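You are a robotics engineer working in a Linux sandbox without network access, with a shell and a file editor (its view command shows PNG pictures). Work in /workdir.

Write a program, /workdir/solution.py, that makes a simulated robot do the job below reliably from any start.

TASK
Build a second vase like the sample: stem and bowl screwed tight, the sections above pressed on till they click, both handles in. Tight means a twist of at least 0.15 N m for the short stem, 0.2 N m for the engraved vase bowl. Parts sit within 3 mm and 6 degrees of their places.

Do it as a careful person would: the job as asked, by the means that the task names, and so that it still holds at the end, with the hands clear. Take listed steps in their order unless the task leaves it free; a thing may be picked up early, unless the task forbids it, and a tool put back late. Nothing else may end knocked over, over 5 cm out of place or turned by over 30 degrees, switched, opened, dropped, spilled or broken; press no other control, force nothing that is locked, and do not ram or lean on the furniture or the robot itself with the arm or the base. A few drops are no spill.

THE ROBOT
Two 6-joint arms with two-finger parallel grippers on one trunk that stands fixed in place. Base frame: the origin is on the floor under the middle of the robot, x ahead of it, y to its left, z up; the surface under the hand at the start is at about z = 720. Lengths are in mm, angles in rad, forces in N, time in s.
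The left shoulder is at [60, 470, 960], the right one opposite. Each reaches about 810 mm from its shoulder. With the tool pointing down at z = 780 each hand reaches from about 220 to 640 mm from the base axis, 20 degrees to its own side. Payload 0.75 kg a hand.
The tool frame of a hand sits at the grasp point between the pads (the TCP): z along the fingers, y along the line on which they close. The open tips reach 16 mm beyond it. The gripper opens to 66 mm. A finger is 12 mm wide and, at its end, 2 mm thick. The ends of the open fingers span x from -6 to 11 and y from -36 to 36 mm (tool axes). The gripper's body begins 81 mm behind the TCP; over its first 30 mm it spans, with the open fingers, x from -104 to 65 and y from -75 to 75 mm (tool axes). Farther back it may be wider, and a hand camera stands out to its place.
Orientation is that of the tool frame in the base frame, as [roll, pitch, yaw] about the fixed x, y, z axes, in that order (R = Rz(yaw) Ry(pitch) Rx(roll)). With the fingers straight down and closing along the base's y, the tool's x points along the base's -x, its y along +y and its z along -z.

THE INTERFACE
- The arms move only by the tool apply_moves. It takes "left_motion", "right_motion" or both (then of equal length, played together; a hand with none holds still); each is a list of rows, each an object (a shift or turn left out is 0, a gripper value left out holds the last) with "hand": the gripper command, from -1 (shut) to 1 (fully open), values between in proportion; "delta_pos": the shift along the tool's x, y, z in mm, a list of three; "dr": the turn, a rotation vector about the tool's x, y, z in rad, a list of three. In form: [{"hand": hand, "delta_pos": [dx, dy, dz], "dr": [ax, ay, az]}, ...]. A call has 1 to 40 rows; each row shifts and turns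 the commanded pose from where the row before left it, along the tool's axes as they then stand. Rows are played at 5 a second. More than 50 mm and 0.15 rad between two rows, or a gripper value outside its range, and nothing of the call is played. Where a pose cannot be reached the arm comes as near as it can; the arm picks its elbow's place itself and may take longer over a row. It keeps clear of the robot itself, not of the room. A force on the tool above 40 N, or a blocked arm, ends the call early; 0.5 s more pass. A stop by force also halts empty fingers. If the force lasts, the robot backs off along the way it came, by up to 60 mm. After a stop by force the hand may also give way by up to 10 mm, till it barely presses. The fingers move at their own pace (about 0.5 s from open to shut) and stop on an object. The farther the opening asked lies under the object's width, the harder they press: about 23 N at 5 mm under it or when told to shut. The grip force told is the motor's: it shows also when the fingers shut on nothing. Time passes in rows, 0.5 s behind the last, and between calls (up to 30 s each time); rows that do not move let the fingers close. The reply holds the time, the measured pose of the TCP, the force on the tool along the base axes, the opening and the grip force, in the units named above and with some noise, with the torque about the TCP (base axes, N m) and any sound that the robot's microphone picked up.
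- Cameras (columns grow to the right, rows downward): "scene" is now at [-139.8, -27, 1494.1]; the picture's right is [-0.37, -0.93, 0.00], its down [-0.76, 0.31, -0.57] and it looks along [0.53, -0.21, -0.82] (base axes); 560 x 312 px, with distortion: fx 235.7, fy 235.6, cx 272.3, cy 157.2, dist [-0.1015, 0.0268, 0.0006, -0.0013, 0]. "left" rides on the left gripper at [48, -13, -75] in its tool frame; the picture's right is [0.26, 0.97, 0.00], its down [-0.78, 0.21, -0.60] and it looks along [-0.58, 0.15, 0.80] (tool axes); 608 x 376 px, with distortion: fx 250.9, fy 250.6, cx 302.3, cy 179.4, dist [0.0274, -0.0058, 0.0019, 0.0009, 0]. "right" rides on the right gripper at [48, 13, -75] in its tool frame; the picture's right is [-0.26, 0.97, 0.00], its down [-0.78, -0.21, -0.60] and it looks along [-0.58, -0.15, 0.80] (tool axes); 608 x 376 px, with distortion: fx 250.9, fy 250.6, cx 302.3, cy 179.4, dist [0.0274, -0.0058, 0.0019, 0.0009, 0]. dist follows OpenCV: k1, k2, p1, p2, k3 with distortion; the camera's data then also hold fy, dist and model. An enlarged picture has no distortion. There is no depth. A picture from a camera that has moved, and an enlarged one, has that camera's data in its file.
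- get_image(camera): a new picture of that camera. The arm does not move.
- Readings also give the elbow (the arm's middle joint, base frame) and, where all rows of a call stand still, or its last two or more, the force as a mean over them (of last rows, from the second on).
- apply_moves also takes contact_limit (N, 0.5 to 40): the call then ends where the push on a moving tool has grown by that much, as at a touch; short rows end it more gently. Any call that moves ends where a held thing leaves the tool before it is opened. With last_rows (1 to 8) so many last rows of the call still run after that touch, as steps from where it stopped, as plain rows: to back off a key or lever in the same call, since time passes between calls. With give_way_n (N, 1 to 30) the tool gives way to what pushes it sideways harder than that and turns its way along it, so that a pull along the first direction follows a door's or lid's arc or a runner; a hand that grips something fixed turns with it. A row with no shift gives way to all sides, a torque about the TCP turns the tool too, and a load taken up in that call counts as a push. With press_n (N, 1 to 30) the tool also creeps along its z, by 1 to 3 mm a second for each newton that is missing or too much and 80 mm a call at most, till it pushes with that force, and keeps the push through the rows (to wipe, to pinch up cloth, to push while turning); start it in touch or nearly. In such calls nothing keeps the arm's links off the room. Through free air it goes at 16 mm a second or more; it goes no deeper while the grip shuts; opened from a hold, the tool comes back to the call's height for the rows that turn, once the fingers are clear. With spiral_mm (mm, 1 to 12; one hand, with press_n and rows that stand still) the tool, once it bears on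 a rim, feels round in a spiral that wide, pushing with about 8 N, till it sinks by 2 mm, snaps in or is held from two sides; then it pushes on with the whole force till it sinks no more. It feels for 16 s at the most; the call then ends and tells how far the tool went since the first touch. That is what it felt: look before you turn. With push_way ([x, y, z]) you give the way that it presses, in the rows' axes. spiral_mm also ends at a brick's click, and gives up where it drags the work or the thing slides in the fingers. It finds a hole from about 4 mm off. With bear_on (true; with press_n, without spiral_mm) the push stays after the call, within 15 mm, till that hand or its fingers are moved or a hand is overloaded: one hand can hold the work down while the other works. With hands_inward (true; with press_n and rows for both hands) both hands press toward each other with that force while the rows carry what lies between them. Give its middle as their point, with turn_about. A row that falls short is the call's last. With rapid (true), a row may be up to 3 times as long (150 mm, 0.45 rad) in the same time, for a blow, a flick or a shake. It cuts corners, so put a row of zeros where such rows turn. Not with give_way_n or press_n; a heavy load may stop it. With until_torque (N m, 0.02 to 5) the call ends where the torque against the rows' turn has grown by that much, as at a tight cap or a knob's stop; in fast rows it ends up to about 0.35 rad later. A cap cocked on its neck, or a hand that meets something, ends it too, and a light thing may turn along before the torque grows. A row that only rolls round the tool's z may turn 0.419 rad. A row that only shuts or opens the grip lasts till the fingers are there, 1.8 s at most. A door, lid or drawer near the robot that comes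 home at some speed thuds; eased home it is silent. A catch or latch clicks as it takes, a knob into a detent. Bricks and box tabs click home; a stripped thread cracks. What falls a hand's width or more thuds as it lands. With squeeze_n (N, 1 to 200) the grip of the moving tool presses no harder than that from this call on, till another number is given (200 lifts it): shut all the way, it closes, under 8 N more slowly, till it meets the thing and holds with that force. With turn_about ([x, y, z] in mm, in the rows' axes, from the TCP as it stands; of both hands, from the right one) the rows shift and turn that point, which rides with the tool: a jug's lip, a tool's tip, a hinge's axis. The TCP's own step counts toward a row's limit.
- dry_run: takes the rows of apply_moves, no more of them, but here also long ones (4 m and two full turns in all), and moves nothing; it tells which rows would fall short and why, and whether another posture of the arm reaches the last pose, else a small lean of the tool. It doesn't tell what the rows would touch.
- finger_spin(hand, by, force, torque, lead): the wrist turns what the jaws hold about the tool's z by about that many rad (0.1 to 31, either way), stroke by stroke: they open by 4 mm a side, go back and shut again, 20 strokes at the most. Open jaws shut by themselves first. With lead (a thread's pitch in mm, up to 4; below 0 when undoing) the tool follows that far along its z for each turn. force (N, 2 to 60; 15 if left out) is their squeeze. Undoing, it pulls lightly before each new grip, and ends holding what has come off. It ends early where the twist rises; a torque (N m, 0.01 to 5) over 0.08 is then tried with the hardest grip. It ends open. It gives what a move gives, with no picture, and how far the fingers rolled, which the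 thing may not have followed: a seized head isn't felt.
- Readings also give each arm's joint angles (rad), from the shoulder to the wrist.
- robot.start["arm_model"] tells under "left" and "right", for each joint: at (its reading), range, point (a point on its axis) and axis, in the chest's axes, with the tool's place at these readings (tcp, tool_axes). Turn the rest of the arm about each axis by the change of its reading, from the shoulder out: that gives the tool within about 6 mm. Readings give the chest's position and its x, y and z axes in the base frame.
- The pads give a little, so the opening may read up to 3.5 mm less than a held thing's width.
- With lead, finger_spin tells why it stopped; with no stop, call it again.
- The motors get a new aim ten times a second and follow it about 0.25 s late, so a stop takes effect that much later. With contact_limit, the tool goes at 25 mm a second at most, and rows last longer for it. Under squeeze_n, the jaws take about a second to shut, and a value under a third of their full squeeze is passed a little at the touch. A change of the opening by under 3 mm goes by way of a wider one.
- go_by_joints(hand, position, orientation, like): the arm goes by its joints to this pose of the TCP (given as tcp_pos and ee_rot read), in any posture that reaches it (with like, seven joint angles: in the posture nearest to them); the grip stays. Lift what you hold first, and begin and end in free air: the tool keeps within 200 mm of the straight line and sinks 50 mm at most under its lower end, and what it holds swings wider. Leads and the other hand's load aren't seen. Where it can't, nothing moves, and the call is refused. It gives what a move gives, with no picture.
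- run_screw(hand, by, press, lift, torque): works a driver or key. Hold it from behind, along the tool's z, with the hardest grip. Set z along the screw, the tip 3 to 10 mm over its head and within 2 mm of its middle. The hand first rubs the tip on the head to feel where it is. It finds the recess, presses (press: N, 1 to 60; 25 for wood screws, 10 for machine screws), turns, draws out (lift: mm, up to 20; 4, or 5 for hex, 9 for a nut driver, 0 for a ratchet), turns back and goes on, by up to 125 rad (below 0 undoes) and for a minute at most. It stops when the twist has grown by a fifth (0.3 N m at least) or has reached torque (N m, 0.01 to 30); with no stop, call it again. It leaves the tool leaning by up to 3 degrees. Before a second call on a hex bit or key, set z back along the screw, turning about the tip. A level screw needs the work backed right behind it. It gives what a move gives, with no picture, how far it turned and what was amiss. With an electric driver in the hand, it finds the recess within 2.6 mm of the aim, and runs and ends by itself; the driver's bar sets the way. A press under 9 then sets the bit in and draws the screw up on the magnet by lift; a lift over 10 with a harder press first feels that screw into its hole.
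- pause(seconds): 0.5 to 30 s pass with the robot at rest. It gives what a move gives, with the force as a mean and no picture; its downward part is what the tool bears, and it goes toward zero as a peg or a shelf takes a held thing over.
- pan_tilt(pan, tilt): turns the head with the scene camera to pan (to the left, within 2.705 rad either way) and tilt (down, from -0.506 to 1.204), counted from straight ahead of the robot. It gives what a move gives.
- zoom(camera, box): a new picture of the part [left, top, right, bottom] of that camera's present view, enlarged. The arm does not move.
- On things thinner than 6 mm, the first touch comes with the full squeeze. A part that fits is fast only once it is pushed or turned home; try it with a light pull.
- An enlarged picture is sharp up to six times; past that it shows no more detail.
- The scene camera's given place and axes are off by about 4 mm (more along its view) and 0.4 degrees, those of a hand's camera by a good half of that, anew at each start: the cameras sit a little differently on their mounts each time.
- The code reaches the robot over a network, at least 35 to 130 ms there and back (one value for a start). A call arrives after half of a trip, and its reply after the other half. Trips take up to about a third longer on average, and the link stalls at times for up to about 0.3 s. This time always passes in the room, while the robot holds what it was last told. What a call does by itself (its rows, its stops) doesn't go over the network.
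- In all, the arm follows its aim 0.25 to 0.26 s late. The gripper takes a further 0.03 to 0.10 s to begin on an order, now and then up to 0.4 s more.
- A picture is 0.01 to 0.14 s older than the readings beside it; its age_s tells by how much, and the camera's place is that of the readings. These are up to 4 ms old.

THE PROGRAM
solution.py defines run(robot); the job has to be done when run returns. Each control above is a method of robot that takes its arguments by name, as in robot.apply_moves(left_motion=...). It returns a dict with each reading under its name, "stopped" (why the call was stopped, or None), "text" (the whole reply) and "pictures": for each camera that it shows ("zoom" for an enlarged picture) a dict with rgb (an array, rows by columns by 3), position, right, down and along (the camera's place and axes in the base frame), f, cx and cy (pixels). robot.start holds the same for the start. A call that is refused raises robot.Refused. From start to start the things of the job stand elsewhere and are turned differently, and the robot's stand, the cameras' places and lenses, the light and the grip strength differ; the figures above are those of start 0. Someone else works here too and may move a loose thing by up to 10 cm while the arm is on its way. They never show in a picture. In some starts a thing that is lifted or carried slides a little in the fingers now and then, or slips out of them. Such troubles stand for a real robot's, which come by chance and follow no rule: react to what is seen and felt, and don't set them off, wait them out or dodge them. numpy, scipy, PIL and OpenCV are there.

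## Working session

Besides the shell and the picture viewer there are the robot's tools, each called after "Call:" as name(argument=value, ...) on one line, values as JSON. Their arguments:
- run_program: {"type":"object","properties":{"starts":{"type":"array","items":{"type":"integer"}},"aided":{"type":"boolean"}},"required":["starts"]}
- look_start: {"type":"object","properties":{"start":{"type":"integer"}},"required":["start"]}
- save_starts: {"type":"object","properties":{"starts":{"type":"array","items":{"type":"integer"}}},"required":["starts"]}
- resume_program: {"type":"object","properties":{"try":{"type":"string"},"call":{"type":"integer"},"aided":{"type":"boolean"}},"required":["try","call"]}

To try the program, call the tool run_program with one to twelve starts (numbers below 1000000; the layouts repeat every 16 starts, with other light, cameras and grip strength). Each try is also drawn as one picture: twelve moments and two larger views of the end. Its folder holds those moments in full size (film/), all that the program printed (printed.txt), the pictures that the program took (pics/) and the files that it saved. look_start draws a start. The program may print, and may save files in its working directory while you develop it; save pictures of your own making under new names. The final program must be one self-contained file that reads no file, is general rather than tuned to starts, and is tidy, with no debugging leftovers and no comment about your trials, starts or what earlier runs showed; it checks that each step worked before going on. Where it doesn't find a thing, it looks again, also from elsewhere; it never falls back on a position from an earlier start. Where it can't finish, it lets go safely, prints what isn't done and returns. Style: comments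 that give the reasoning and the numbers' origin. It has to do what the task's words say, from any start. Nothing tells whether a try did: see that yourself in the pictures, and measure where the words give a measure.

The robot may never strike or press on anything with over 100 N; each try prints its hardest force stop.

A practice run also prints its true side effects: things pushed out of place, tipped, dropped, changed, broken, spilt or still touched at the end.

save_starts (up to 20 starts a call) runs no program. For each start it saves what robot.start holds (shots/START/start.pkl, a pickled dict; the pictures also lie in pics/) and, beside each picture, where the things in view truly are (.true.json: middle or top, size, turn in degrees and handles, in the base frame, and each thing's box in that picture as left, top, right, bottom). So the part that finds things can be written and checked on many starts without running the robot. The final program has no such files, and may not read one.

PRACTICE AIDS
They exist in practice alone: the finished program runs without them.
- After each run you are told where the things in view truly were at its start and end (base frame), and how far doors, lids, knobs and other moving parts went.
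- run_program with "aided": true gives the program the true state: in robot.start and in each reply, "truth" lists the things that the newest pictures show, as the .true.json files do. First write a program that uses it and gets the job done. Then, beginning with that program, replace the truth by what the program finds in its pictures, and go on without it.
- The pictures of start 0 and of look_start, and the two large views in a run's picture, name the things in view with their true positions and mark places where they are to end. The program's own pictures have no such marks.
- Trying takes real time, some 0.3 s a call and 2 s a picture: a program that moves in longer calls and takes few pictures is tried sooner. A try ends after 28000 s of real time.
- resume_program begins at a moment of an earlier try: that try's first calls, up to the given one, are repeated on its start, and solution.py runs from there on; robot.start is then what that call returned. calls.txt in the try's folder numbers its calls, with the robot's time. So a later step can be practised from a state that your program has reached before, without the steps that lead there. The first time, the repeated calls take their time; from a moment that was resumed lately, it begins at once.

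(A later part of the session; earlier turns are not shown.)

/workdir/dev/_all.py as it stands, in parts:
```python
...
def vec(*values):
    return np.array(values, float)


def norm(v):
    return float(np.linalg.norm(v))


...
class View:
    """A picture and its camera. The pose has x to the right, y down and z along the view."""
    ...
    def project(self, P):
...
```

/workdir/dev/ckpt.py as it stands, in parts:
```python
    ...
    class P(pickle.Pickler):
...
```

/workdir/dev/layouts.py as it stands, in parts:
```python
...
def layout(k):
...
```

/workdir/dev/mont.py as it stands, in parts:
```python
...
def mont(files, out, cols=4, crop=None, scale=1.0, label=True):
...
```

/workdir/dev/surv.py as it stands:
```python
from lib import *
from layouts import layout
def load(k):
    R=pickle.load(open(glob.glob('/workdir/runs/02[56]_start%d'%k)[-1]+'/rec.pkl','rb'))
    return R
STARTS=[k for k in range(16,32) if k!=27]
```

View /workdir/pics/s22.png

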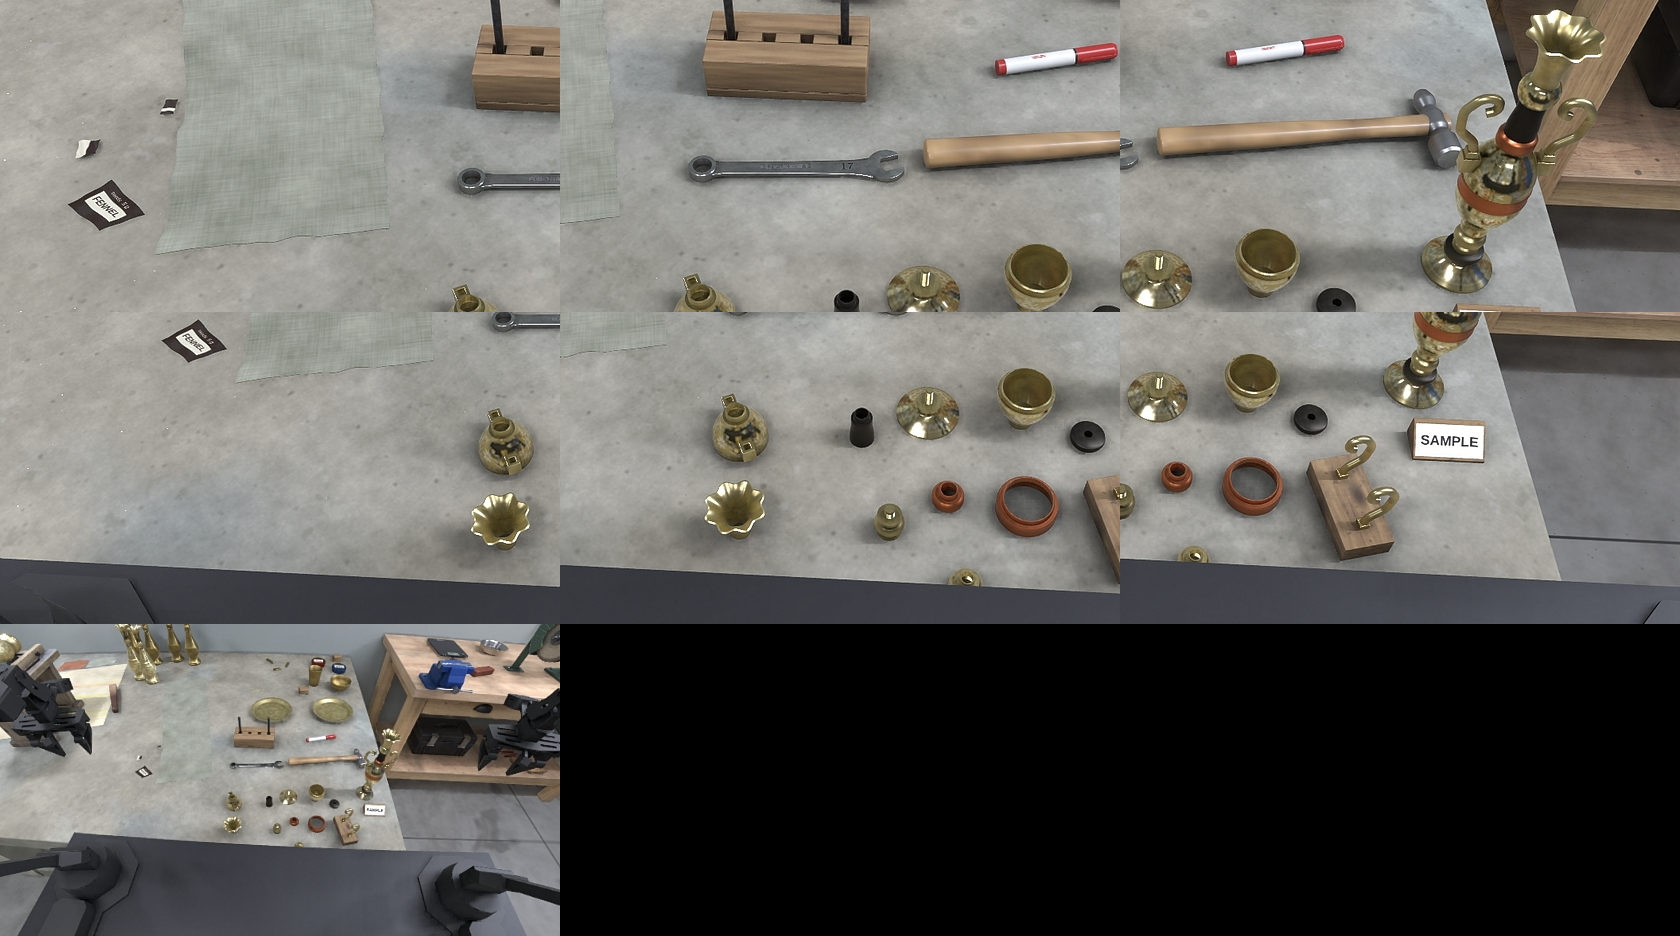

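View /workdir/pics/m.png

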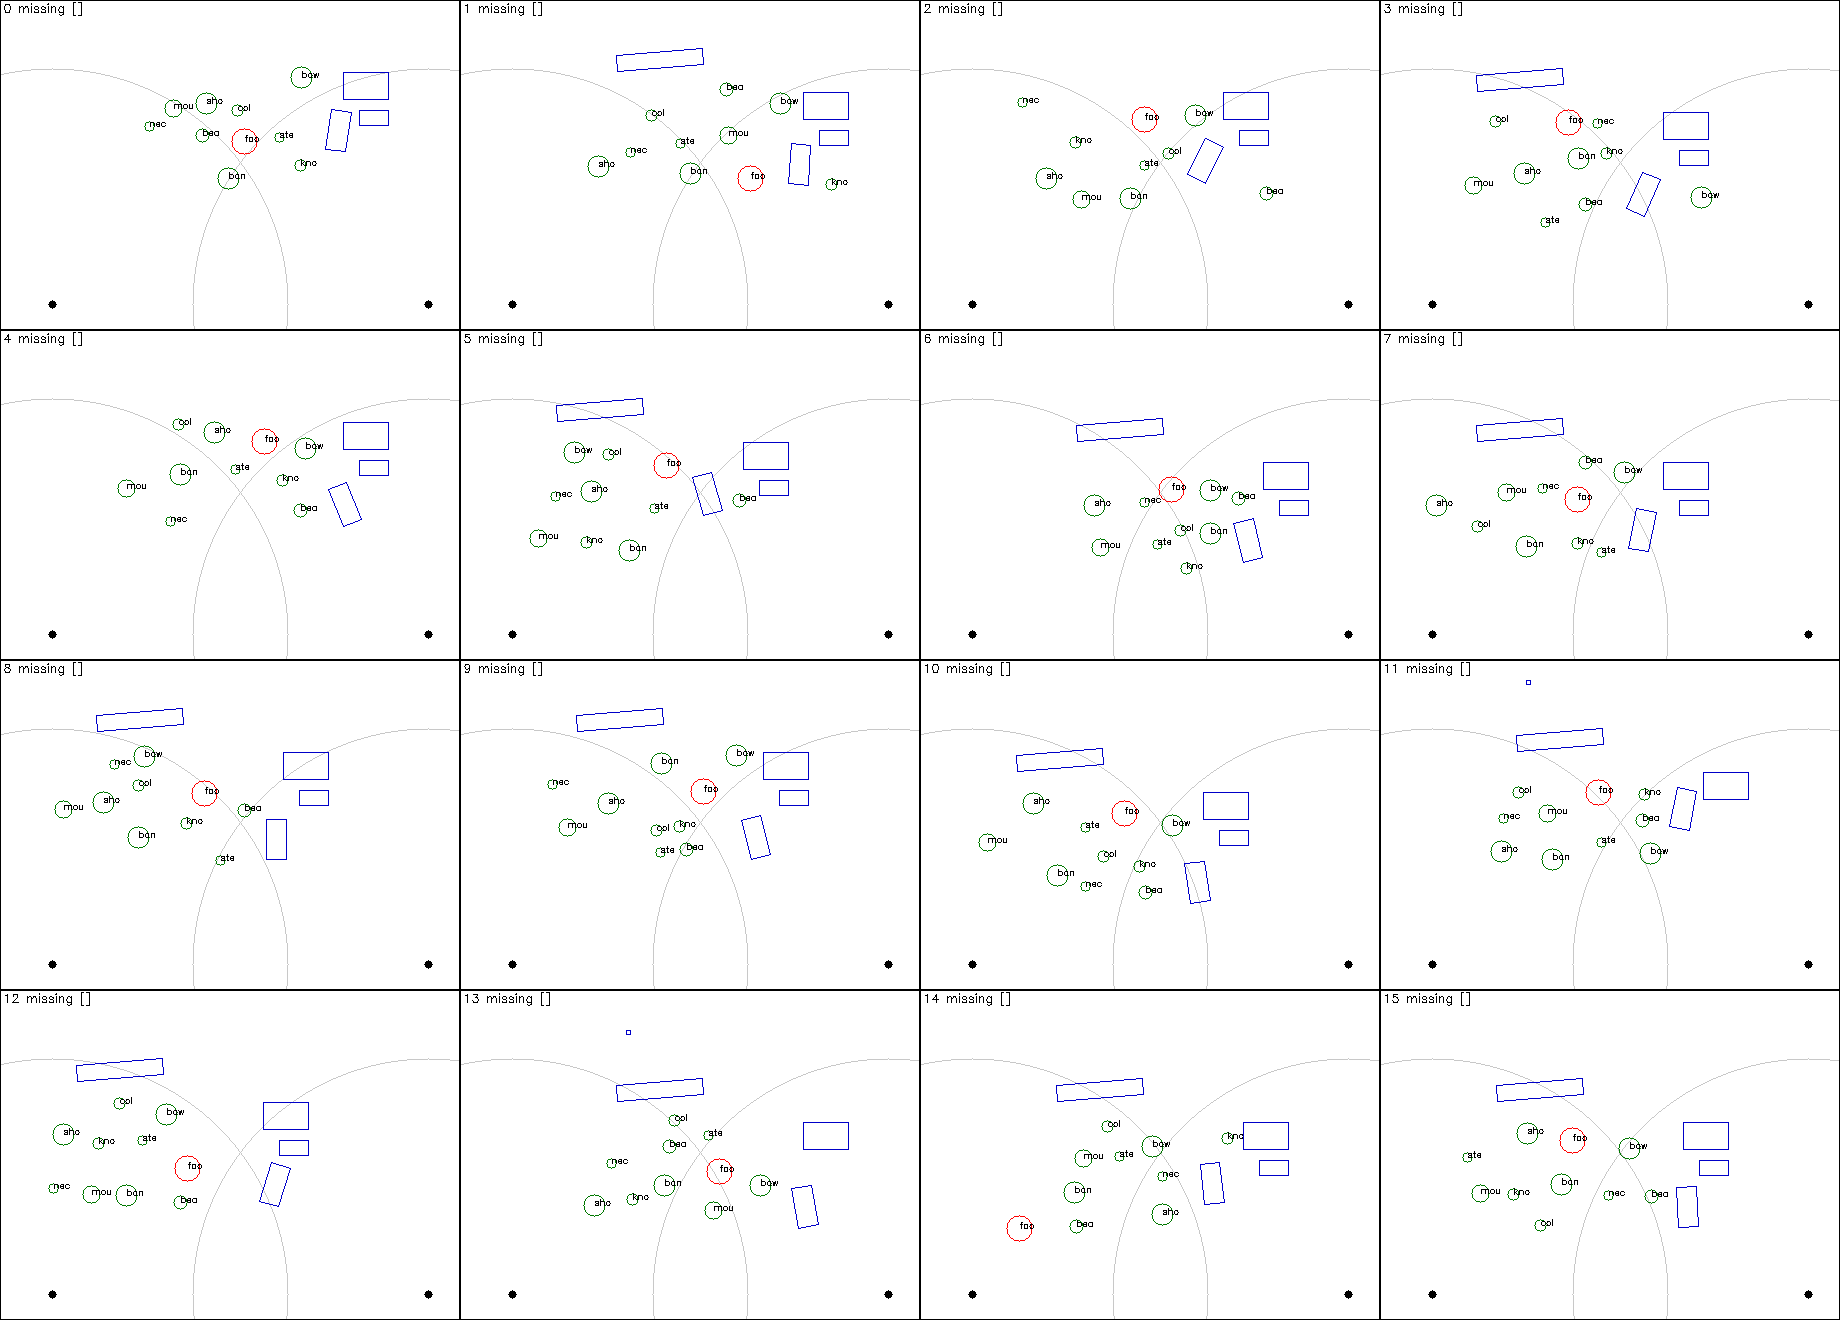

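```bash
cd /workdir; for r in 018 019 020; do echo "#### $r"; grep -v "^observe\|held\|settle" runs/${r}_start12/printed.txt | cut -c1-210 | head -60; done; tail -5 runs/021_start12/calls.txt | cut -c1-200; ls -la --time-style=full-iso runs/021_start12 runs/021_start12/pics | sed -n '1,14p;$p'
```

```text
#### 018
   down [-0.75 -0.18  3.93] F [-1.3  0.6  6.1] T [ 0.06  0.01 -0.04] lag [-6.  2.  3.  0.  8. -5.] gap 26.8
   press [-0.8  -0.05  3.92] F [-1.2 -0.3 11.5] T [-0.01  0.    0.01] lag [-1. -5. -3. -3. -1. -0.] gap 26.8
   roll [-0.66  0.49  3.41] F [-2.4  2.5 12.3] T [0.03 0.03 0.09] lag [ 1. -4. -2. -3.  4. 14.] gap 26.7
   roll [0.07 0.71 3.03] F [-0.9  3.1 10.3] T [0.11 0.05 0.05] lag [-2. -4. -2. -5.  8. 13.] gap 26.7
   roll [0.06 0.04 2.54] F [ 1.  -0.2  7.7] T [-0.03  0.06  0.1 ] lag [-5. -2. -2. -4.  3. 17.] gap 26.7
   roll [-0.6  -0.24  2.43] F [ 1.5 -2.   6.2] T [0.09 0.01 0.07] lag [-4. -2. -3. -3. -3. 18.] gap 26.7
   shut [0.24 0.65 2.99] F [1.  0.1 0.2] T [-0.03  0.19 -0.06] lag [ 1. 20. 10.  0. -1.  2.] gap 26.8
   press [-0.84  0.59  2.59] F [ 1.2 -0.6  9.2] T [-0.03  0.14 -0.04] lag [-1. -4. -3. -1. -0. -2.] gap 26.8
   roll [-0.05  1.95  2.01] F [-1.6  1.7 11.1] T [0.   0.   0.05] lag [ 1. -4. -1. -2.  2. 12.] gap 26.8
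   roll [1.8  1.86 1.32] F [-2.   2.  11.4] T [0.08 0.02 0.1 ] lag [-2. -4.  0. -3.  5. 16.] gap 26.7
   roll [ 2.01 -0.25  0.99] F [ 1.  -0.4  7.4] T [0.04 0.07 0.05] lag [-4. -1. -2. -5.  2.  8.] gap 26.7
   roll [ 0.23 -0.64  0.72] F [ 1.3 -1.8  9.9] T [0.01 0.08 0.12] lag [-4. -1. -2. -3. -5. 13.] gap 26.6
   shut [0.36 1.13 2.05] F [-2.2  0.8  0. ] T [-0.13  0.11 -0.03] lag [ 1. 19. 10. -2.  1. -3.] gap 27.0
   press [-0.75  0.76  1.5 ] F [ 0.4 -0.3 10.1] T [0.   0.08 0.02] lag [-1. -4. -3. -2. -1. -0.] gap 27.0
   roll [-1.3   2.45  0.77] F [-1.5  1.2 12.8] T [0.12 0.07 0.08] lag [ 3. -4. -2. -2.  7. 14.] gap 26.9
   roll [ 1.06  3.7  -0.18] F [-1.7  2.6 12.1] T [0.07 0.06 0.07] lag [-3. -3.  2. -3. 10.  7.] gap 26.9
   roll [ 2.62  1.79 -0.44] F [1.  1.8 8.2] T [0.11 0.07 0.03] lag [-8. -2.  0. -5.  2.  7.] gap 26.9
   roll [ 0.02 -0.04 -0.82] F [ 1.  -1.3  5.8] T [0.11 0.01 0.08] lag [-5. -0. -2. -2. -6. 15.] gap 26.8
   shut [1.27 1.83 1.27] F [-1.5  0.8  0.4] T [-0.02 -0.09 -0.05] lag [ 1. 19.  9. -0.  3. -8.] gap 26.6
   press [-0.51  0.77  0.54] F [ 0.9 -0.9 14.3] T [ 0.    0.04 -0.01] lag [ -1. -14.  -9.  -1.  -1.  -0.] gap 26.6
   roll [-1.34  3.11 -1.6 ] F [-3.4  2.7 15.8] T [0.01 0.02 0.09] lag [  4. -12.  -4.   2.   5.  16.] gap 26.5
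   roll [ 1.79  4.74 -3.06] F [-2.2  5.5 19.1] T [0.09 0.05 0.06] lag [ -2. -10.  -2.  -6.  13.  10.] gap 26.7
   roll [ 4.23  2.45 -3.7 ] F [ 1.3  2.3 12.4] T [ 0.02 -0.03  0.24] lag [-11. -10.  -1.  -4.  -2.  20.] gap 26.7
   roll [-1.38  3.89 -5.93] F [-0.4  1.2  7.9] T [ 0.17 -0.07  0.16] lag [-8. -4. -3. -3.  1. 21.] gap 24.3
   shut [-1.93  6.21 -4.95] F [-0.2  0.5  0.1] T [-0.04 -0.04 -0.03] lag [ 4. 19.  9. -3.  1. -2.] gap 0.2
   press [ -6.91  10.49 -17.  ] F [ 0.  -0.1  1.5] T [0.01 0.05 0.  ] lag [-0.  7. -1. -2.  1. -0.] gap 0.2
#### 019
locate stem (232, 0.9698275862068966) [-0.   0.5  1.6]
checkpoint stem0 call 104
   down [-0.2 -0.6  4. ] F [-2.   2.9  8.2] T [ 0.08  0.06 -0.02] lag [-4.  3.  2. -3.  4.  2.] gap 26.6
   yaw [('foot', 11.0, [374.0, 132.0, 741.0]), ('stem', -112.0, [374.0, 132.0, 776.0])]
   press [-0.27 -0.52  4.04] F [0.1 0.8 4.8] T [-0.08 -0.06 -0.02] lag [-0.  4. -1. -1. -1.  0.] gap 26.6
   roll [-0.7   0.57  3.41] F [-0.3 -1.3  4.9] T [-0.01 -0.01  0.05] lag [-2.  2.  3.  1. -1. 11.] gap 26.6
   roll [-0.28  0.36  3.05] F [-1.9 -0.1  7.5] T [ 0.01 -0.08  0.04] lag [-3.  4. -1.  3.  1.  8.] gap 26.6
   roll [-0.75 -0.3   2.04] F [0.9 1.1 7.4] T [-0.08 -0.06  0.09] lag [ 1.  6. -3. -2.  3.  9.] gap 26.5
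   yaw [('foot', 10.0, [373.0, 132.0, 741.0]), ('stem', -58.0, [373.0, 132.0, 775.0])]
   regrip err [-0.22 -0.08  0.16] gap 26.9
   press [-1.07  0.3   2.92] F [-0.5 -1.2  5.2] T [-0.07 -0.13  0.07] lag [ 0.  2.  2.  2. -6. -3.] gap 26.9
   roll [-4.59  1.82  2.41] F [-2.   1.8  7.2] T [0.1  0.03 0.03] lag [4. 0. 7. 2. 3. 3.] gap 26.9
   roll [-2.39  4.02  1.78] F [-0.6  2.6 11.7] T [0.12 0.07 0.08] lag [-3.  4. -0.  3. 12.  1.] gap 26.9
   roll [-0.47  1.44  0.88] F [1.3 0.2 7.4] T [-0.06 -0.05  0.1 ] lag [-0.  7. -4. -3.  3. 10.] gap 26.9
   yaw [('foot', 8.0, [371.0, 133.0, 741.0]), ('stem', -8.0, [371.0, 133.0, 774.0])]
   regrip err [-1.35  0.2  -0.43] gap 26.8
   press [-1.03  0.92  1.5 ] F [ 0.8 -0.8  8.1] T [0.   0.03 0.04] lag [ 1. -0. -1.  1. -4.  1.] gap 26.8
   roll [-1.67  2.05  1.14] F [-0.5 -0.4  6.5] T [-0.19 -0.1   0.06] lag [-1. -2.  2.  3. -3.  7.] gap 26.8
   roll [-1.03  1.98  0.26] F [-0.3  0.5 11.5] T [ 0.03 -0.02  0.07] lag [-0.  2. -5.  0.  3.  7.] gap 26.8
   roll [-1.47  1.05 -0.61] F [ 1.3 -0.7 11. ] T [0.11 0.06 0.11] lag [ 0.  2. -3.  3. -2.  2.] gap 26.8
   yaw [('foot', 7.0, [370.0, 134.0, 741.0]), ('stem', 43.0, [370.0, 134.0, 773.0])]
   regrip err [ 0.48 -0.16  0.  ] gap 26.8
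   press [-1.13  1.32  0.67] F [-0.4  0.6  8.4] T [-0.1  -0.09  0.03] lag [ 1. -4. -4.  0.  1. -3.] gap 26.8
   roll [-1.73  1.38 -0.21] F [-0.7 -0.3  8.6] T [-0.18 -0.06  0.1 ] lag [ 3. -4. -2. -3. -1. 14.] gap 26.8
   roll [-0.15  3.02 -1.79] F [-0.4 -1.1  8.8] T [ 0.02 -0.05  0.2 ] lag [-3. -0. -3. -2. -1. 19.] gap 27.1
   roll [-1.18  2.77 -5.62] F [ 1.8 -1.5  6.7] T [ 0.   -0.03  0.18] lag [ 0.  8. -5. -4. -1. 17.] gap 27.2
   yaw [('foot', -120.0, [369.0, 136.0, 741.0]), ('stem', 107.0, [369.0, 136.0, 772.0])]
   regrip err [-0.28 -0.41 -0.06] gap 26.6
   press [-1.31  0.45 -5.77] F [ 1.3 -1.5  8.3] T [-0.04  0.13  0.02] lag [-1. -4. -2.  4. -8.  1.] gap 26.6
   roll [ -5.85   5.6  -10.74] F [-1.8  1.8  6.9] T [ 0.07 -0.01  0.16] lag [-2.  2.  8.  5. -1.  9.] gap 25.0
   roll [ -0.52   6.7  -11.82] F [ 1.6 -1.   8.7] T [0.15 0.03 0.18] lag [-10.   8.  -3.  -1.   1.  13.] gap 24.8
   roll [ -0.6    4.52 -11.7 ] F [ 3.2 -0.6  6.3] T [-0.08 -0.09  0.21] lag [-4. 10. -9. -8.  4. 22.] gap 24.7
   yaw [('foot', -54.0, [368.0, 141.0, 741.0]), ('stem', 167.0, [368.0, 141.0, 772.0])]
checkpoint stem call 164
#### 020
   down [-0.2  -0.67  3.68] F [-2.5  3.1  8.7] T [0.1  0.06 0.  ] lag [-3.  4.  2. -2.  4.  2.] gap 26.8
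   yaw [('foot', 11.0, [374.0, 132.0, 741.0]), ('stem', -112.0, [374.0, 132.0, 776.0])]
   regrip 2 err [-0.27  0.5  -0.58] gap 23.0
   press [-0.69  0.47  3.92] F [1.3 0.5 4.7] T [-0.09 -0.08  0.01] lag [-1.  4. -1.  1. -1. -5.] gap 23.0
   roll [-1.15  0.83  3.58] F [0.3 0.  3.8] T [-0.12 -0.09  0.01] lag [-1.  2.  3. -0. -4.  7.] gap 22.9
   roll [-1.49  0.64  3.  ] F [-1.4  0.2  8.7] T [-0.01  0.12  0.11] lag [-1.  4. -1.  2.  2. 10.] gap 22.9
   roll [-1.99  0.6   2.43] F [ 1.3 -0.3 10.1] T [0.12 0.04 0.05] lag [ 1.  4. -1. -2.  3.  3.] gap 22.9
   yaw [('foot', 10.0, [372.0, 133.0, 741.0]), ('stem', -59.0, [372.0, 133.0, 775.0])]
   regrip 3 err [ 0.01 -0.2   1.88] gap 23.1
   press [-0.35 -0.11  2.91] F [ 0.4 -0.2  5.4] T [-0.1  -0.02 -0.04] lag [-0.  4. -1.  0. -4.  1.] gap 23.1
   roll [-3.07  1.06  2.49] F [-1.2  0.   5.3] T [0.05 0.06 0.08] lag [ 2.  0.  7.  1. -3. 15.] gap 23.1
   roll [-2.61  1.14  2.08] F [-3.1  2.1 10.4] T [-0.02 -0.16  0.07] lag [ 0.  5. -2.  3.  8.  8.] gap 22.8
   roll [-3.09  0.65  1.42] F [-0.6  1.5 11.1] T [0.18 0.01 0.07] lag [ 2.  7. -6.  1. 13.  6.] gap 22.8
   yaw [('foot', 6.0, [369.0, 134.0, 741.0]), ('stem', -9.0, [369.0, 134.0, 774.0])]
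   regrip 1 err [ 0.01  0.15 -0.48] gap 23.0
   press [-0.48 -0.01  1.69] F [-0.6  0.4  7.3] T [-0.11 -0.08  0.01] lag [-0.  1. -3. -0. -4. -1.] gap 23.0
   roll [-2.81  0.61  1.27] F [-1.1 -0.6  5.2] T [-0.06 -0.06  0.07] lag [ 1. -3.  6.  4. -8.  5.] gap 23.0
   roll [-2.42  1.23  0.48] F [-1.5  0.   9.9] T [0.03 0.   0.04] lag [ 0.  3. -6.  2.  7.  7.] gap 23.0
   roll [-2.36  0.93 -0.03] F [-0.5  0.3 11.3] T [0.05 0.01 0.08] lag [ 3.  2. -3. -3.  4.  7.] gap 23.0
   yaw [('foot', 3.0, [366.0, 135.0, 741.0]), ('stem', 42.0, [366.0, 135.0, 773.0])]
   regrip 3 err [ 0.27 -1.39 -0.56] gap 23.4
   press [ 0.14 -0.26  0.66] F [ 2.8 -3.2 11.1] T [-0.05  0.05  0.01] lag [-0. -5. -9. -0. -7. -0.] gap 23.4
   roll [-1.95 -0.22  0.01] F [ 0.5 -2.7  8.7] T [0.03 0.06 0.08] lag [  3.  -8.  -2.   1. -10.  10.] gap 23.4
   roll [-1.53  3.02 -1.77] F [ 0.9 -0.9 11.6] T [0.04 0.   0.26] lag [-3. -3. -6.  1.  1. 20.] gap 23.3
   roll [-0.95  1.79 -2.89] F [ 2.1 -2.  12.9] T [ 0.05 -0.04  0.3 ] lag [-1. -1. -7. -1. -3. 18.] gap 23.4
   yaw [('foot', -117.0, [364.0, 136.0, 741.0]), ('stem', 107.0, [364.0, 136.0, 772.0])]
checkpoint stem call 172
locate bowl (581, 0.8967297762478486) [-0.3  0.8  1.9]
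checkpoint bowl0 call 191
   down [ 0.11 -0.15  9.91] F [ 0.2 -0.1  0.1] T [ 0.03  0.02 -0.05] lag [-7. 10.  1. -2.  4. -4.] gap 56.6
   down [ 0.25 -0.51  6.82] F [ 0.8 -0.5 -1.1] T [ 0.05  0.03 -0.02] lag [-7. 10.  0. -2.  4. -4.] gap 56.6
   down [ 0.28 -0.65  5.19] F [-0.7  0.7  5.9] T [ 0.16 -0.11  0.02] lag [-6.  6. -1. -2.  8. -3.] gap 56.6
290 510.3 s apply_moves
291 511.5 s apply_moves
292 512.7 s apply_moves
293 512.7 s zoom
294 512.8 s zoom
runs/021_start12:
total 18744
drwxr-xr-x  4 agent agent     4096 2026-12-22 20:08:48.514516644 +0000 .
drwxr-xr-x 40 agent agent     4096 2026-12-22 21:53:58.200913921 +0000 ..
-rw-r--r--  1 agent agent     6441 1970-01-01 00:00:00.000000000 +0000 calls.txt
-rw-r--r--  1 agent agent    12803 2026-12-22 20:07:51.799124278 +0000 ck_band0.txt
-rw-r--r--  1 agent agent    12739 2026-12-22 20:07:21.995649774 +0000 ck_bowl.txt
drwxr-xr-x  2 agent agent     4096 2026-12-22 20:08:48.502516645 +0000 film
-rw-r--r--  1 agent agent  1448652 1970-01-01 00:00:00.000000000 +0000 film.png
drwxr-xr-x  2 agent agent     4096 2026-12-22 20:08:07.063545907 +0000 pics
-rw-r--r--  1 agent agent     5840 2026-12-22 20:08:07.446518489 +0000 printed.txt
-rw-r--r--  1 agent agent 17597951 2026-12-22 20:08:07.454518488 +0000 rec.pkl
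-rw-r--r--  1 agent agent    76856 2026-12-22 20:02:24.811269800 +0000 solution.py

-rw-r--r-- 1 agent agent 273964 1970-01-01 00:00:00.000000000 +0000 337_zoom.png
```

```bash
cd /workdir; grep -v "^observe\|held\|settle" runs/021_start12/printed.txt | cut -c1-190 | head -42; cat dev/cell2.py dev/t17.py | head -60; grep -h "stopped\|short by" runs/0*/printed.txt | cut -c1-260 | sort | uniq -c | sort -rn | head
```

```text
   down [ 0.36 -0.71  4.95] F [-1.1  2.2  7.7] T [ 0.13 -0.09 -0.02] lag [-6.  8. -2. -1.  8. -3.] gap 56.5
   yaw [('foot', -117.0, [364.0, 136.0, 742.0]), ('stem', 107.0, [365.0, 136.0, 772.0]), ('bowl', 141.0, [365.0, 135.0, 815.0])]
   regrip 3 err [-0.08 -0.16  0.34] gap 51.9
   press [ 0.09 -0.18  4.52] F [ 1.6 -1.   7.4] T [-0.15  0.08  0.03] lag [-0.  1. -5.  1. -4.  0.] gap 51.9
   roll [-0.03  0.37  4.57] F [ 1.9 -2.6  5. ] T [-0.1   0.05  0.04] lag [-1. -2.  0.  2. -7.  5.] gap 51.9
   roll [-0.35 -1.26  3.34] F [ 2.3 -2.9  8.3] T [-0.02  0.22  0.09] lag [ 1.  2. -4.  4. -7. 14.] gap 51.9
   roll [-1.13 -0.68  2.26] F [ 1.7 -2.4  9. ] T [0.18 0.07 0.1 ] lag [ 3.  5. -7.  1. -1.  8.] gap 51.9
   yaw [('foot', -118.0, [363.0, 136.0, 741.0]), ('stem', 106.0, [363.0, 136.0, 772.0]), ('bowl', -168.0, [363.0, 136.0, 813.0])]
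   regrip 3 err [ 0.55 -0.6   2.99] gap 56.2
   press [-0.15 -0.06  2.63] F [ 0.7 -1.5  6.8] T [-0.1  -0.1   0.07] lag [-1.  1. -3.  3. -5.  0.] gap 56.2
   roll [-2.59  0.41  1.99] F [-0.8 -0.8  6. ] T [-0.04  0.04  0.08] lag [ 3. -1.  1.  2. -2. 11.] gap 56.2
   roll [-3.9  -0.09  1.21] F [-3.7  0.5 11.1] T [-0.04  0.07  0.14] lag [ 5.  2. -2.  4.  4. 14.] gap 56.2
   roll [-4.41  0.5   0.64] F [-0.5  1.5 11.8] T [0.16 0.03 0.11] lag [ 5.  2. -3.  4.  7.  6.] gap 56.2
   yaw [('foot', -126.0, [359.0, 136.0, 741.0]), ('stem', 98.0, [359.0, 136.0, 772.0]), ('bowl', -123.0, [360.0, 136.0, 812.0])]
   regrip 3 err [ 0.2   0.19 -1.01] gap 52.2
   press [-0.04 -0.18 -1.04] F [1.1 0.  7.9] T [-0.08  0.07  0.  ] lag [-1.  0. -4.  1. -2.  1.] gap 52.2
   roll [-0.28  0.27 -1.29] F [ 0.4 -1.2  6.2] T [ 0.09 -0.01  0.07] lag [-1. -2. -1.  1. -4.  9.] gap 52.2
   roll [-1.62  0.36 -1.75] F [-1.5 -0.4  7.2] T [-0.09 -0.08  0.09] lag [ 0. -1. -2.  2.  0.  6.] gap 52.2
   roll [-1.58  0.15 -2.44] F [-1.3  0.6 11.2] T [ 0.09 -0.02  0.08] lag [ 2.  1. -6. -1.  4.  7.] gap 52.2
   yaw [('foot', -129.0, [358.0, 137.0, 741.0]), ('stem', 94.0, [358.0, 137.0, 772.0]), ('bowl', -71.0, [358.0, 137.0, 811.0])]
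   regrip 2 err [-0.11  0.15 -0.52] gap 52.1
   press [-0.12  0.22 -4.59] F [ 2.7 -4.6 17.2] T [-0.07  0.12 -0.06] lag [  1. -20. -16.   1. -11.   1.] gap 52.1
   roll [-0.05  0.79 -4.94] F [ 1.6 -3.1 16.8] T [ 0.04 -0.04  0.12] lag [ -1. -20. -17.   3.  -9.   7.] gap 52.1
   roll [ 2.14  4.58 -4.97] F [ 0.9  1.4 20.5] T [ 0.01 -0.23  0.4 ] lag [ -7. -19. -21.  -5.   1.  20.] gap 52.1
   roll [-0.74  1.73 -5.3 ] F [ 0.8  0.5 20.8] T [-0.01 -0.13  0.4 ] lag [ -1. -20. -19.   1.  -1.  17.] gap 52.1
   yaw [('foot', 88.0, [357.0, 139.0, 741.0]), ('stem', -53.0, [357.0, 139.0, 772.0]), ('bowl', -19.0, [357.0, 139.0, 810.0])]
   yaw [('foot', 88.0, [357.0, 139.0, 741.0]), ('stem', -53.0, [357.0, 139.0, 772.0]), ('bowl', -19.0, [357.0, 139.0, 810.0])]
checkpoint bowl call 261
locate band (734, 0.8760217983651226) [ 0.9 -1.  -0.7]
checkpoint band0 call 284
   down [ 0.25 -0.67  6.22] F [0.9 0.2 0.8] T [ 0.04 -0.03 -0.05] lag [ -8.  10.  -2.   2.   7. -10.] gap 57.9
   down [-0.12 -0.47  3.32] F [-0.3 -0.6  0.7] T [ 0.05  0.03 -0.04] lag [ -8.   8.   1.   2.   5. -10.] gap 57.9
   down [-0.   -0.57  1.2 ] F [0.7 1.3 2.7] T [0.01 0.08 0.  ] lag [-8.  8. -2.  2.  9. -8.] gap 57.9
   press 6 [-0.15 -0.35  1.07] F [-0.1 -0.5  2.4] T [-0.04 -0.05  0.02] lag [-1.  9.  6. -1. -0.  0.] gap 57.9
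   # 289 apply_moves heard: snap
   press 9 [-0.04 -0.29  0.7 ] F [ 1.4 -0.2  1.7] T [ 0.01  0.01 -0.03] lag [-1.  4.  3. -2. -2.  0.] gap 57.9
   press 12 [ 0.17 -0.19 -0.23] F [ 0.2 -0.7  7.7] T [-0.08  0.09  0.  ] lag [-2.  1. -1. -2. -1.  0.] gap 57.9
   press 15 [ 0.17 -0.19 -0.23] F [-0.3  0.3 10.7] T [-0.02  0.12  0.  ] lag [-1. -6. -5. -2.  1.  0.] gap 57.9
   press 18 [ 0.22 -0.18 -0.22] F [ 0.7  0.1 13.6] T [ 0.1  -0.05  0.01] lag [ -2. -11.  -9.  -1.   1.  -2.] gap 57.9

class Cell2(Cell1):
    def watch(s, arm, P, across=None, keep=125., fars=(200, 230, 260, 300), slopes=(0.15, 0.3, 0.45, 0.6), extra=()):
        """Puts the arm's camera where it sees P from the side."""
        posts = s.posts() + [(P[0], P[1], keep, 2000)] + list(extra); natural = heading(P - arm.chain.shoulder); C = []
        for dh in (0, -0.2, 0.2, -0.4, 0.4):
            for slope in slopes:
                for far in fars:
                    T = watching(arm, P, natural + dh, math.pi / 2 - slope - 0.44, far); q = arm.posture(T)
                    if q is None or q[2] > 2.5 or arm.clearance(q, posts) < 15: continue
                    cost = far / 100 + 2 * slope + 0.5 * abs(dh) + (0 if across is None else 2 * abs(wrap(natural + dh - across, math.pi)))
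                    C.append((cost, dh, slope, far, q))
        for cost, dh, slope, far, q in sorted(C, key=lambda c: c[0])[:5]:
            if arm.travel(q, s.posts()): print('watch', dh, slope, far); return True
        print('no watch'); return False
from pfit import *
R=pickle.load(open('/workdir/runs/023_start12/rec.pkl','rb'))
pts=(np.array([(32,152),(33,160),(40,168),(48,175),(50.5,185),(51,198),(45,209),(37,213),(29.5,210),(27.5,204),(29.5,199.5),(33.5,197)], float) - [32, 145]) * [1.05, 0.97] + [0, 12]
tang=unit(np.gradient(pts,axis=0)); nrm=tang[:,::-1]*[1,-1]
import pfit as PF
def make(p,k,step=1.0):
    P=pts+nrm*p[5:,None]
    return Shape('brass',[Tube(P,p[0],0.1 if FINE else step),box((-p[1],p[1]),(-p[1],p[1]),(12,12+p[2])),box((-p[3],p[3]),(-p[3],p[3]),(p[4],12))],25,82)
FINE=True
p=np.r_[3.8,5,7,2.9,0,np.zeros(12)]
B=frame([333,-88,720],rot(UP*math.radians(-17)))
items=[]
for i in (0,1,9,13,17,10,14,18,8,12,11,15):
    r=R[i]; v=View(r['pic'],r['pose'],r['table'])
    T=r['held'] if 'held' in r else B@frame([-28,0,12],rot(-UP*math.pi/2))
    occ=occl(r,'right') if i>3 else []; FINE=False; sh=make(p,0); b=Body(sh,T); mid=apply(T,[0,0,41])
    s,sc=best_shift(v,[b],[b]+occ,9*v.scale(mid)); T=shifted(T,v.pose[:3,:2]@s/v.scale(mid))
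    m=Mover(apply(T,[0,0,41]),spread(2.5,0.03)); q=fit([(v,None)],[Body(sh,T,m)]+occ,(3,2,1.5,1,1)); print(i,q[0],s/v.scale(mid),m.x)
    items.append([v,m.motion@T,occ])
FINE=True
p=pfit(make,p,np.r_[0.5,0.5,1,0.5,1,np.ones(12)*1.5],items,rounds=(2,1.5,1,0.7,0.5,0.4),pose_sd=(2,0.02))
print((pts+nrm*p[5:,None]).round(1).tolist())
FINE=False
Z=[]
for k,(v,T,occ) in enumerate(items):
    Z.append(draw(v,[Body(make(p,k),T)]+occ,1,7,((v.eye+v.pose[:3,2]*0+v.pose[:3,:3]@np.r_[(v.size/2-v.middle)/v.focal,1]*100),186))[::-1,::-1])
mont(Z,'/workdir/pics/m.png',4)
      1 dict_keys(['stopped', 'text', 'time_s', 'left_tcp_pos', 'left_ee_rot', 'left_wrist_force', 'left_ft_torque', 'left_finger_gap', 'left_grasp_force', 'left_joint angles', 'left_elbow', 'right_tcp_pos', 'right_ee_rot', 'right_wrist_force', 'right_ft_torque', 'rig
      1 dict_keys(['stopped', 'text', 'taken', 'truth', 'pictures'])
      1 230 left hand would fall short: row 21 (row 21: the arm would meet the robot's body; short by 7.0 mm and 0.0 rad; no clear posture reaches the last pose from here; it does with the tool turned by [-0.192, 0.192, 0.0] rad about the base axes)
      1 190 left hand would fall short: row 14, 15, 16, 17, 18, 19, 20, 21 (row 14: the arm would meet the robot's body; short by 4.0 mm and 0.0 rad; no clear posture reaches the last pose from here; it does with the tool turned by [0.0, 0.524, 0.0] rad about the base
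      1 150 left hand would fall short: row 13, 14, 15, 16, 17, 18, 19, 20, 21 (row 13: the arm would meet the robot's body; short by 13.0 mm and 0.0 rad; no clear posture reaches the last pose from here)
      1 110 left hand would fall short: row 12, 13, 14, 15, 16, 17, 18, 19, 20, 21 (row 12: the arm would meet the robot's body; short by 4.0 mm and 0.0 rad; no clear posture reaches the last pose from here)
      1    # 442 apply_moves left hand out of reach, approached as far as the arm can: row 10 (row 10: the arm would meet the robot's body; short by 9.0 mm and 0.035 rad)
      1    # 142 apply_moves left hand out of reach, approached as far as the arm can: row 1 (row 1: joint 6 at its end (1 is at the shoulder); short by 1.0 mm and 0.122 rad)
      1    # 141 apply_moves left hand out of reach, approached as far as the arm can: row 1 (row 1: joint 6 at its end (1 is at the shoulder); short by 1.0 mm and 0.14 rad)
      1    # 132 apply_moves left hand out of reach, approached as far as the arm can: row 1 (row 1: joint 6 at its end (1 is at the shoulder); short by 1.0 mm and 0.122 rad)
```

```bash
cd /workdir; cp -r src dev/src_old; cat > dev/t18.py <<'EOF'
from surv import *
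Z=[]
for k in (16,19,21,22,24,29):
    R=load(k); L=layout(k%16); c=np.array(L['sample vase']['centre'][:2]); P=vec(c[0]-80,c[1]-20,733)
    best=max(R[1:],key=lambda r:-norm(View(r['pic']).project(P)-[280,156]))
    v=View(best['pic']); uv=v.project(P)
    im=cv2.resize(cv2.getRectSubPix(np.ascontiguousarray(best['pic']['rgb'][:,:,::-1]),(130,100),tuple(map(float,uv))),None,fx=4,fy=4,interpolation=cv2.INTER_CUBIC)
    for x,z in ((-18,0),(18,0),(0,27)):
        for y in (-37,37):
            p=(v.project(vec(P[0]+x,P[1]+y,720+z))-uv+[65,50])*4; cv2.circle(im,tuple(int(a) for a in p),3,(0,255,0),-1)
    Z.append(im)
mont(Z,'/workdir/pics/m.png',3)
EOF
cd dev; python3 t18.py
```

```text
(no output)
```

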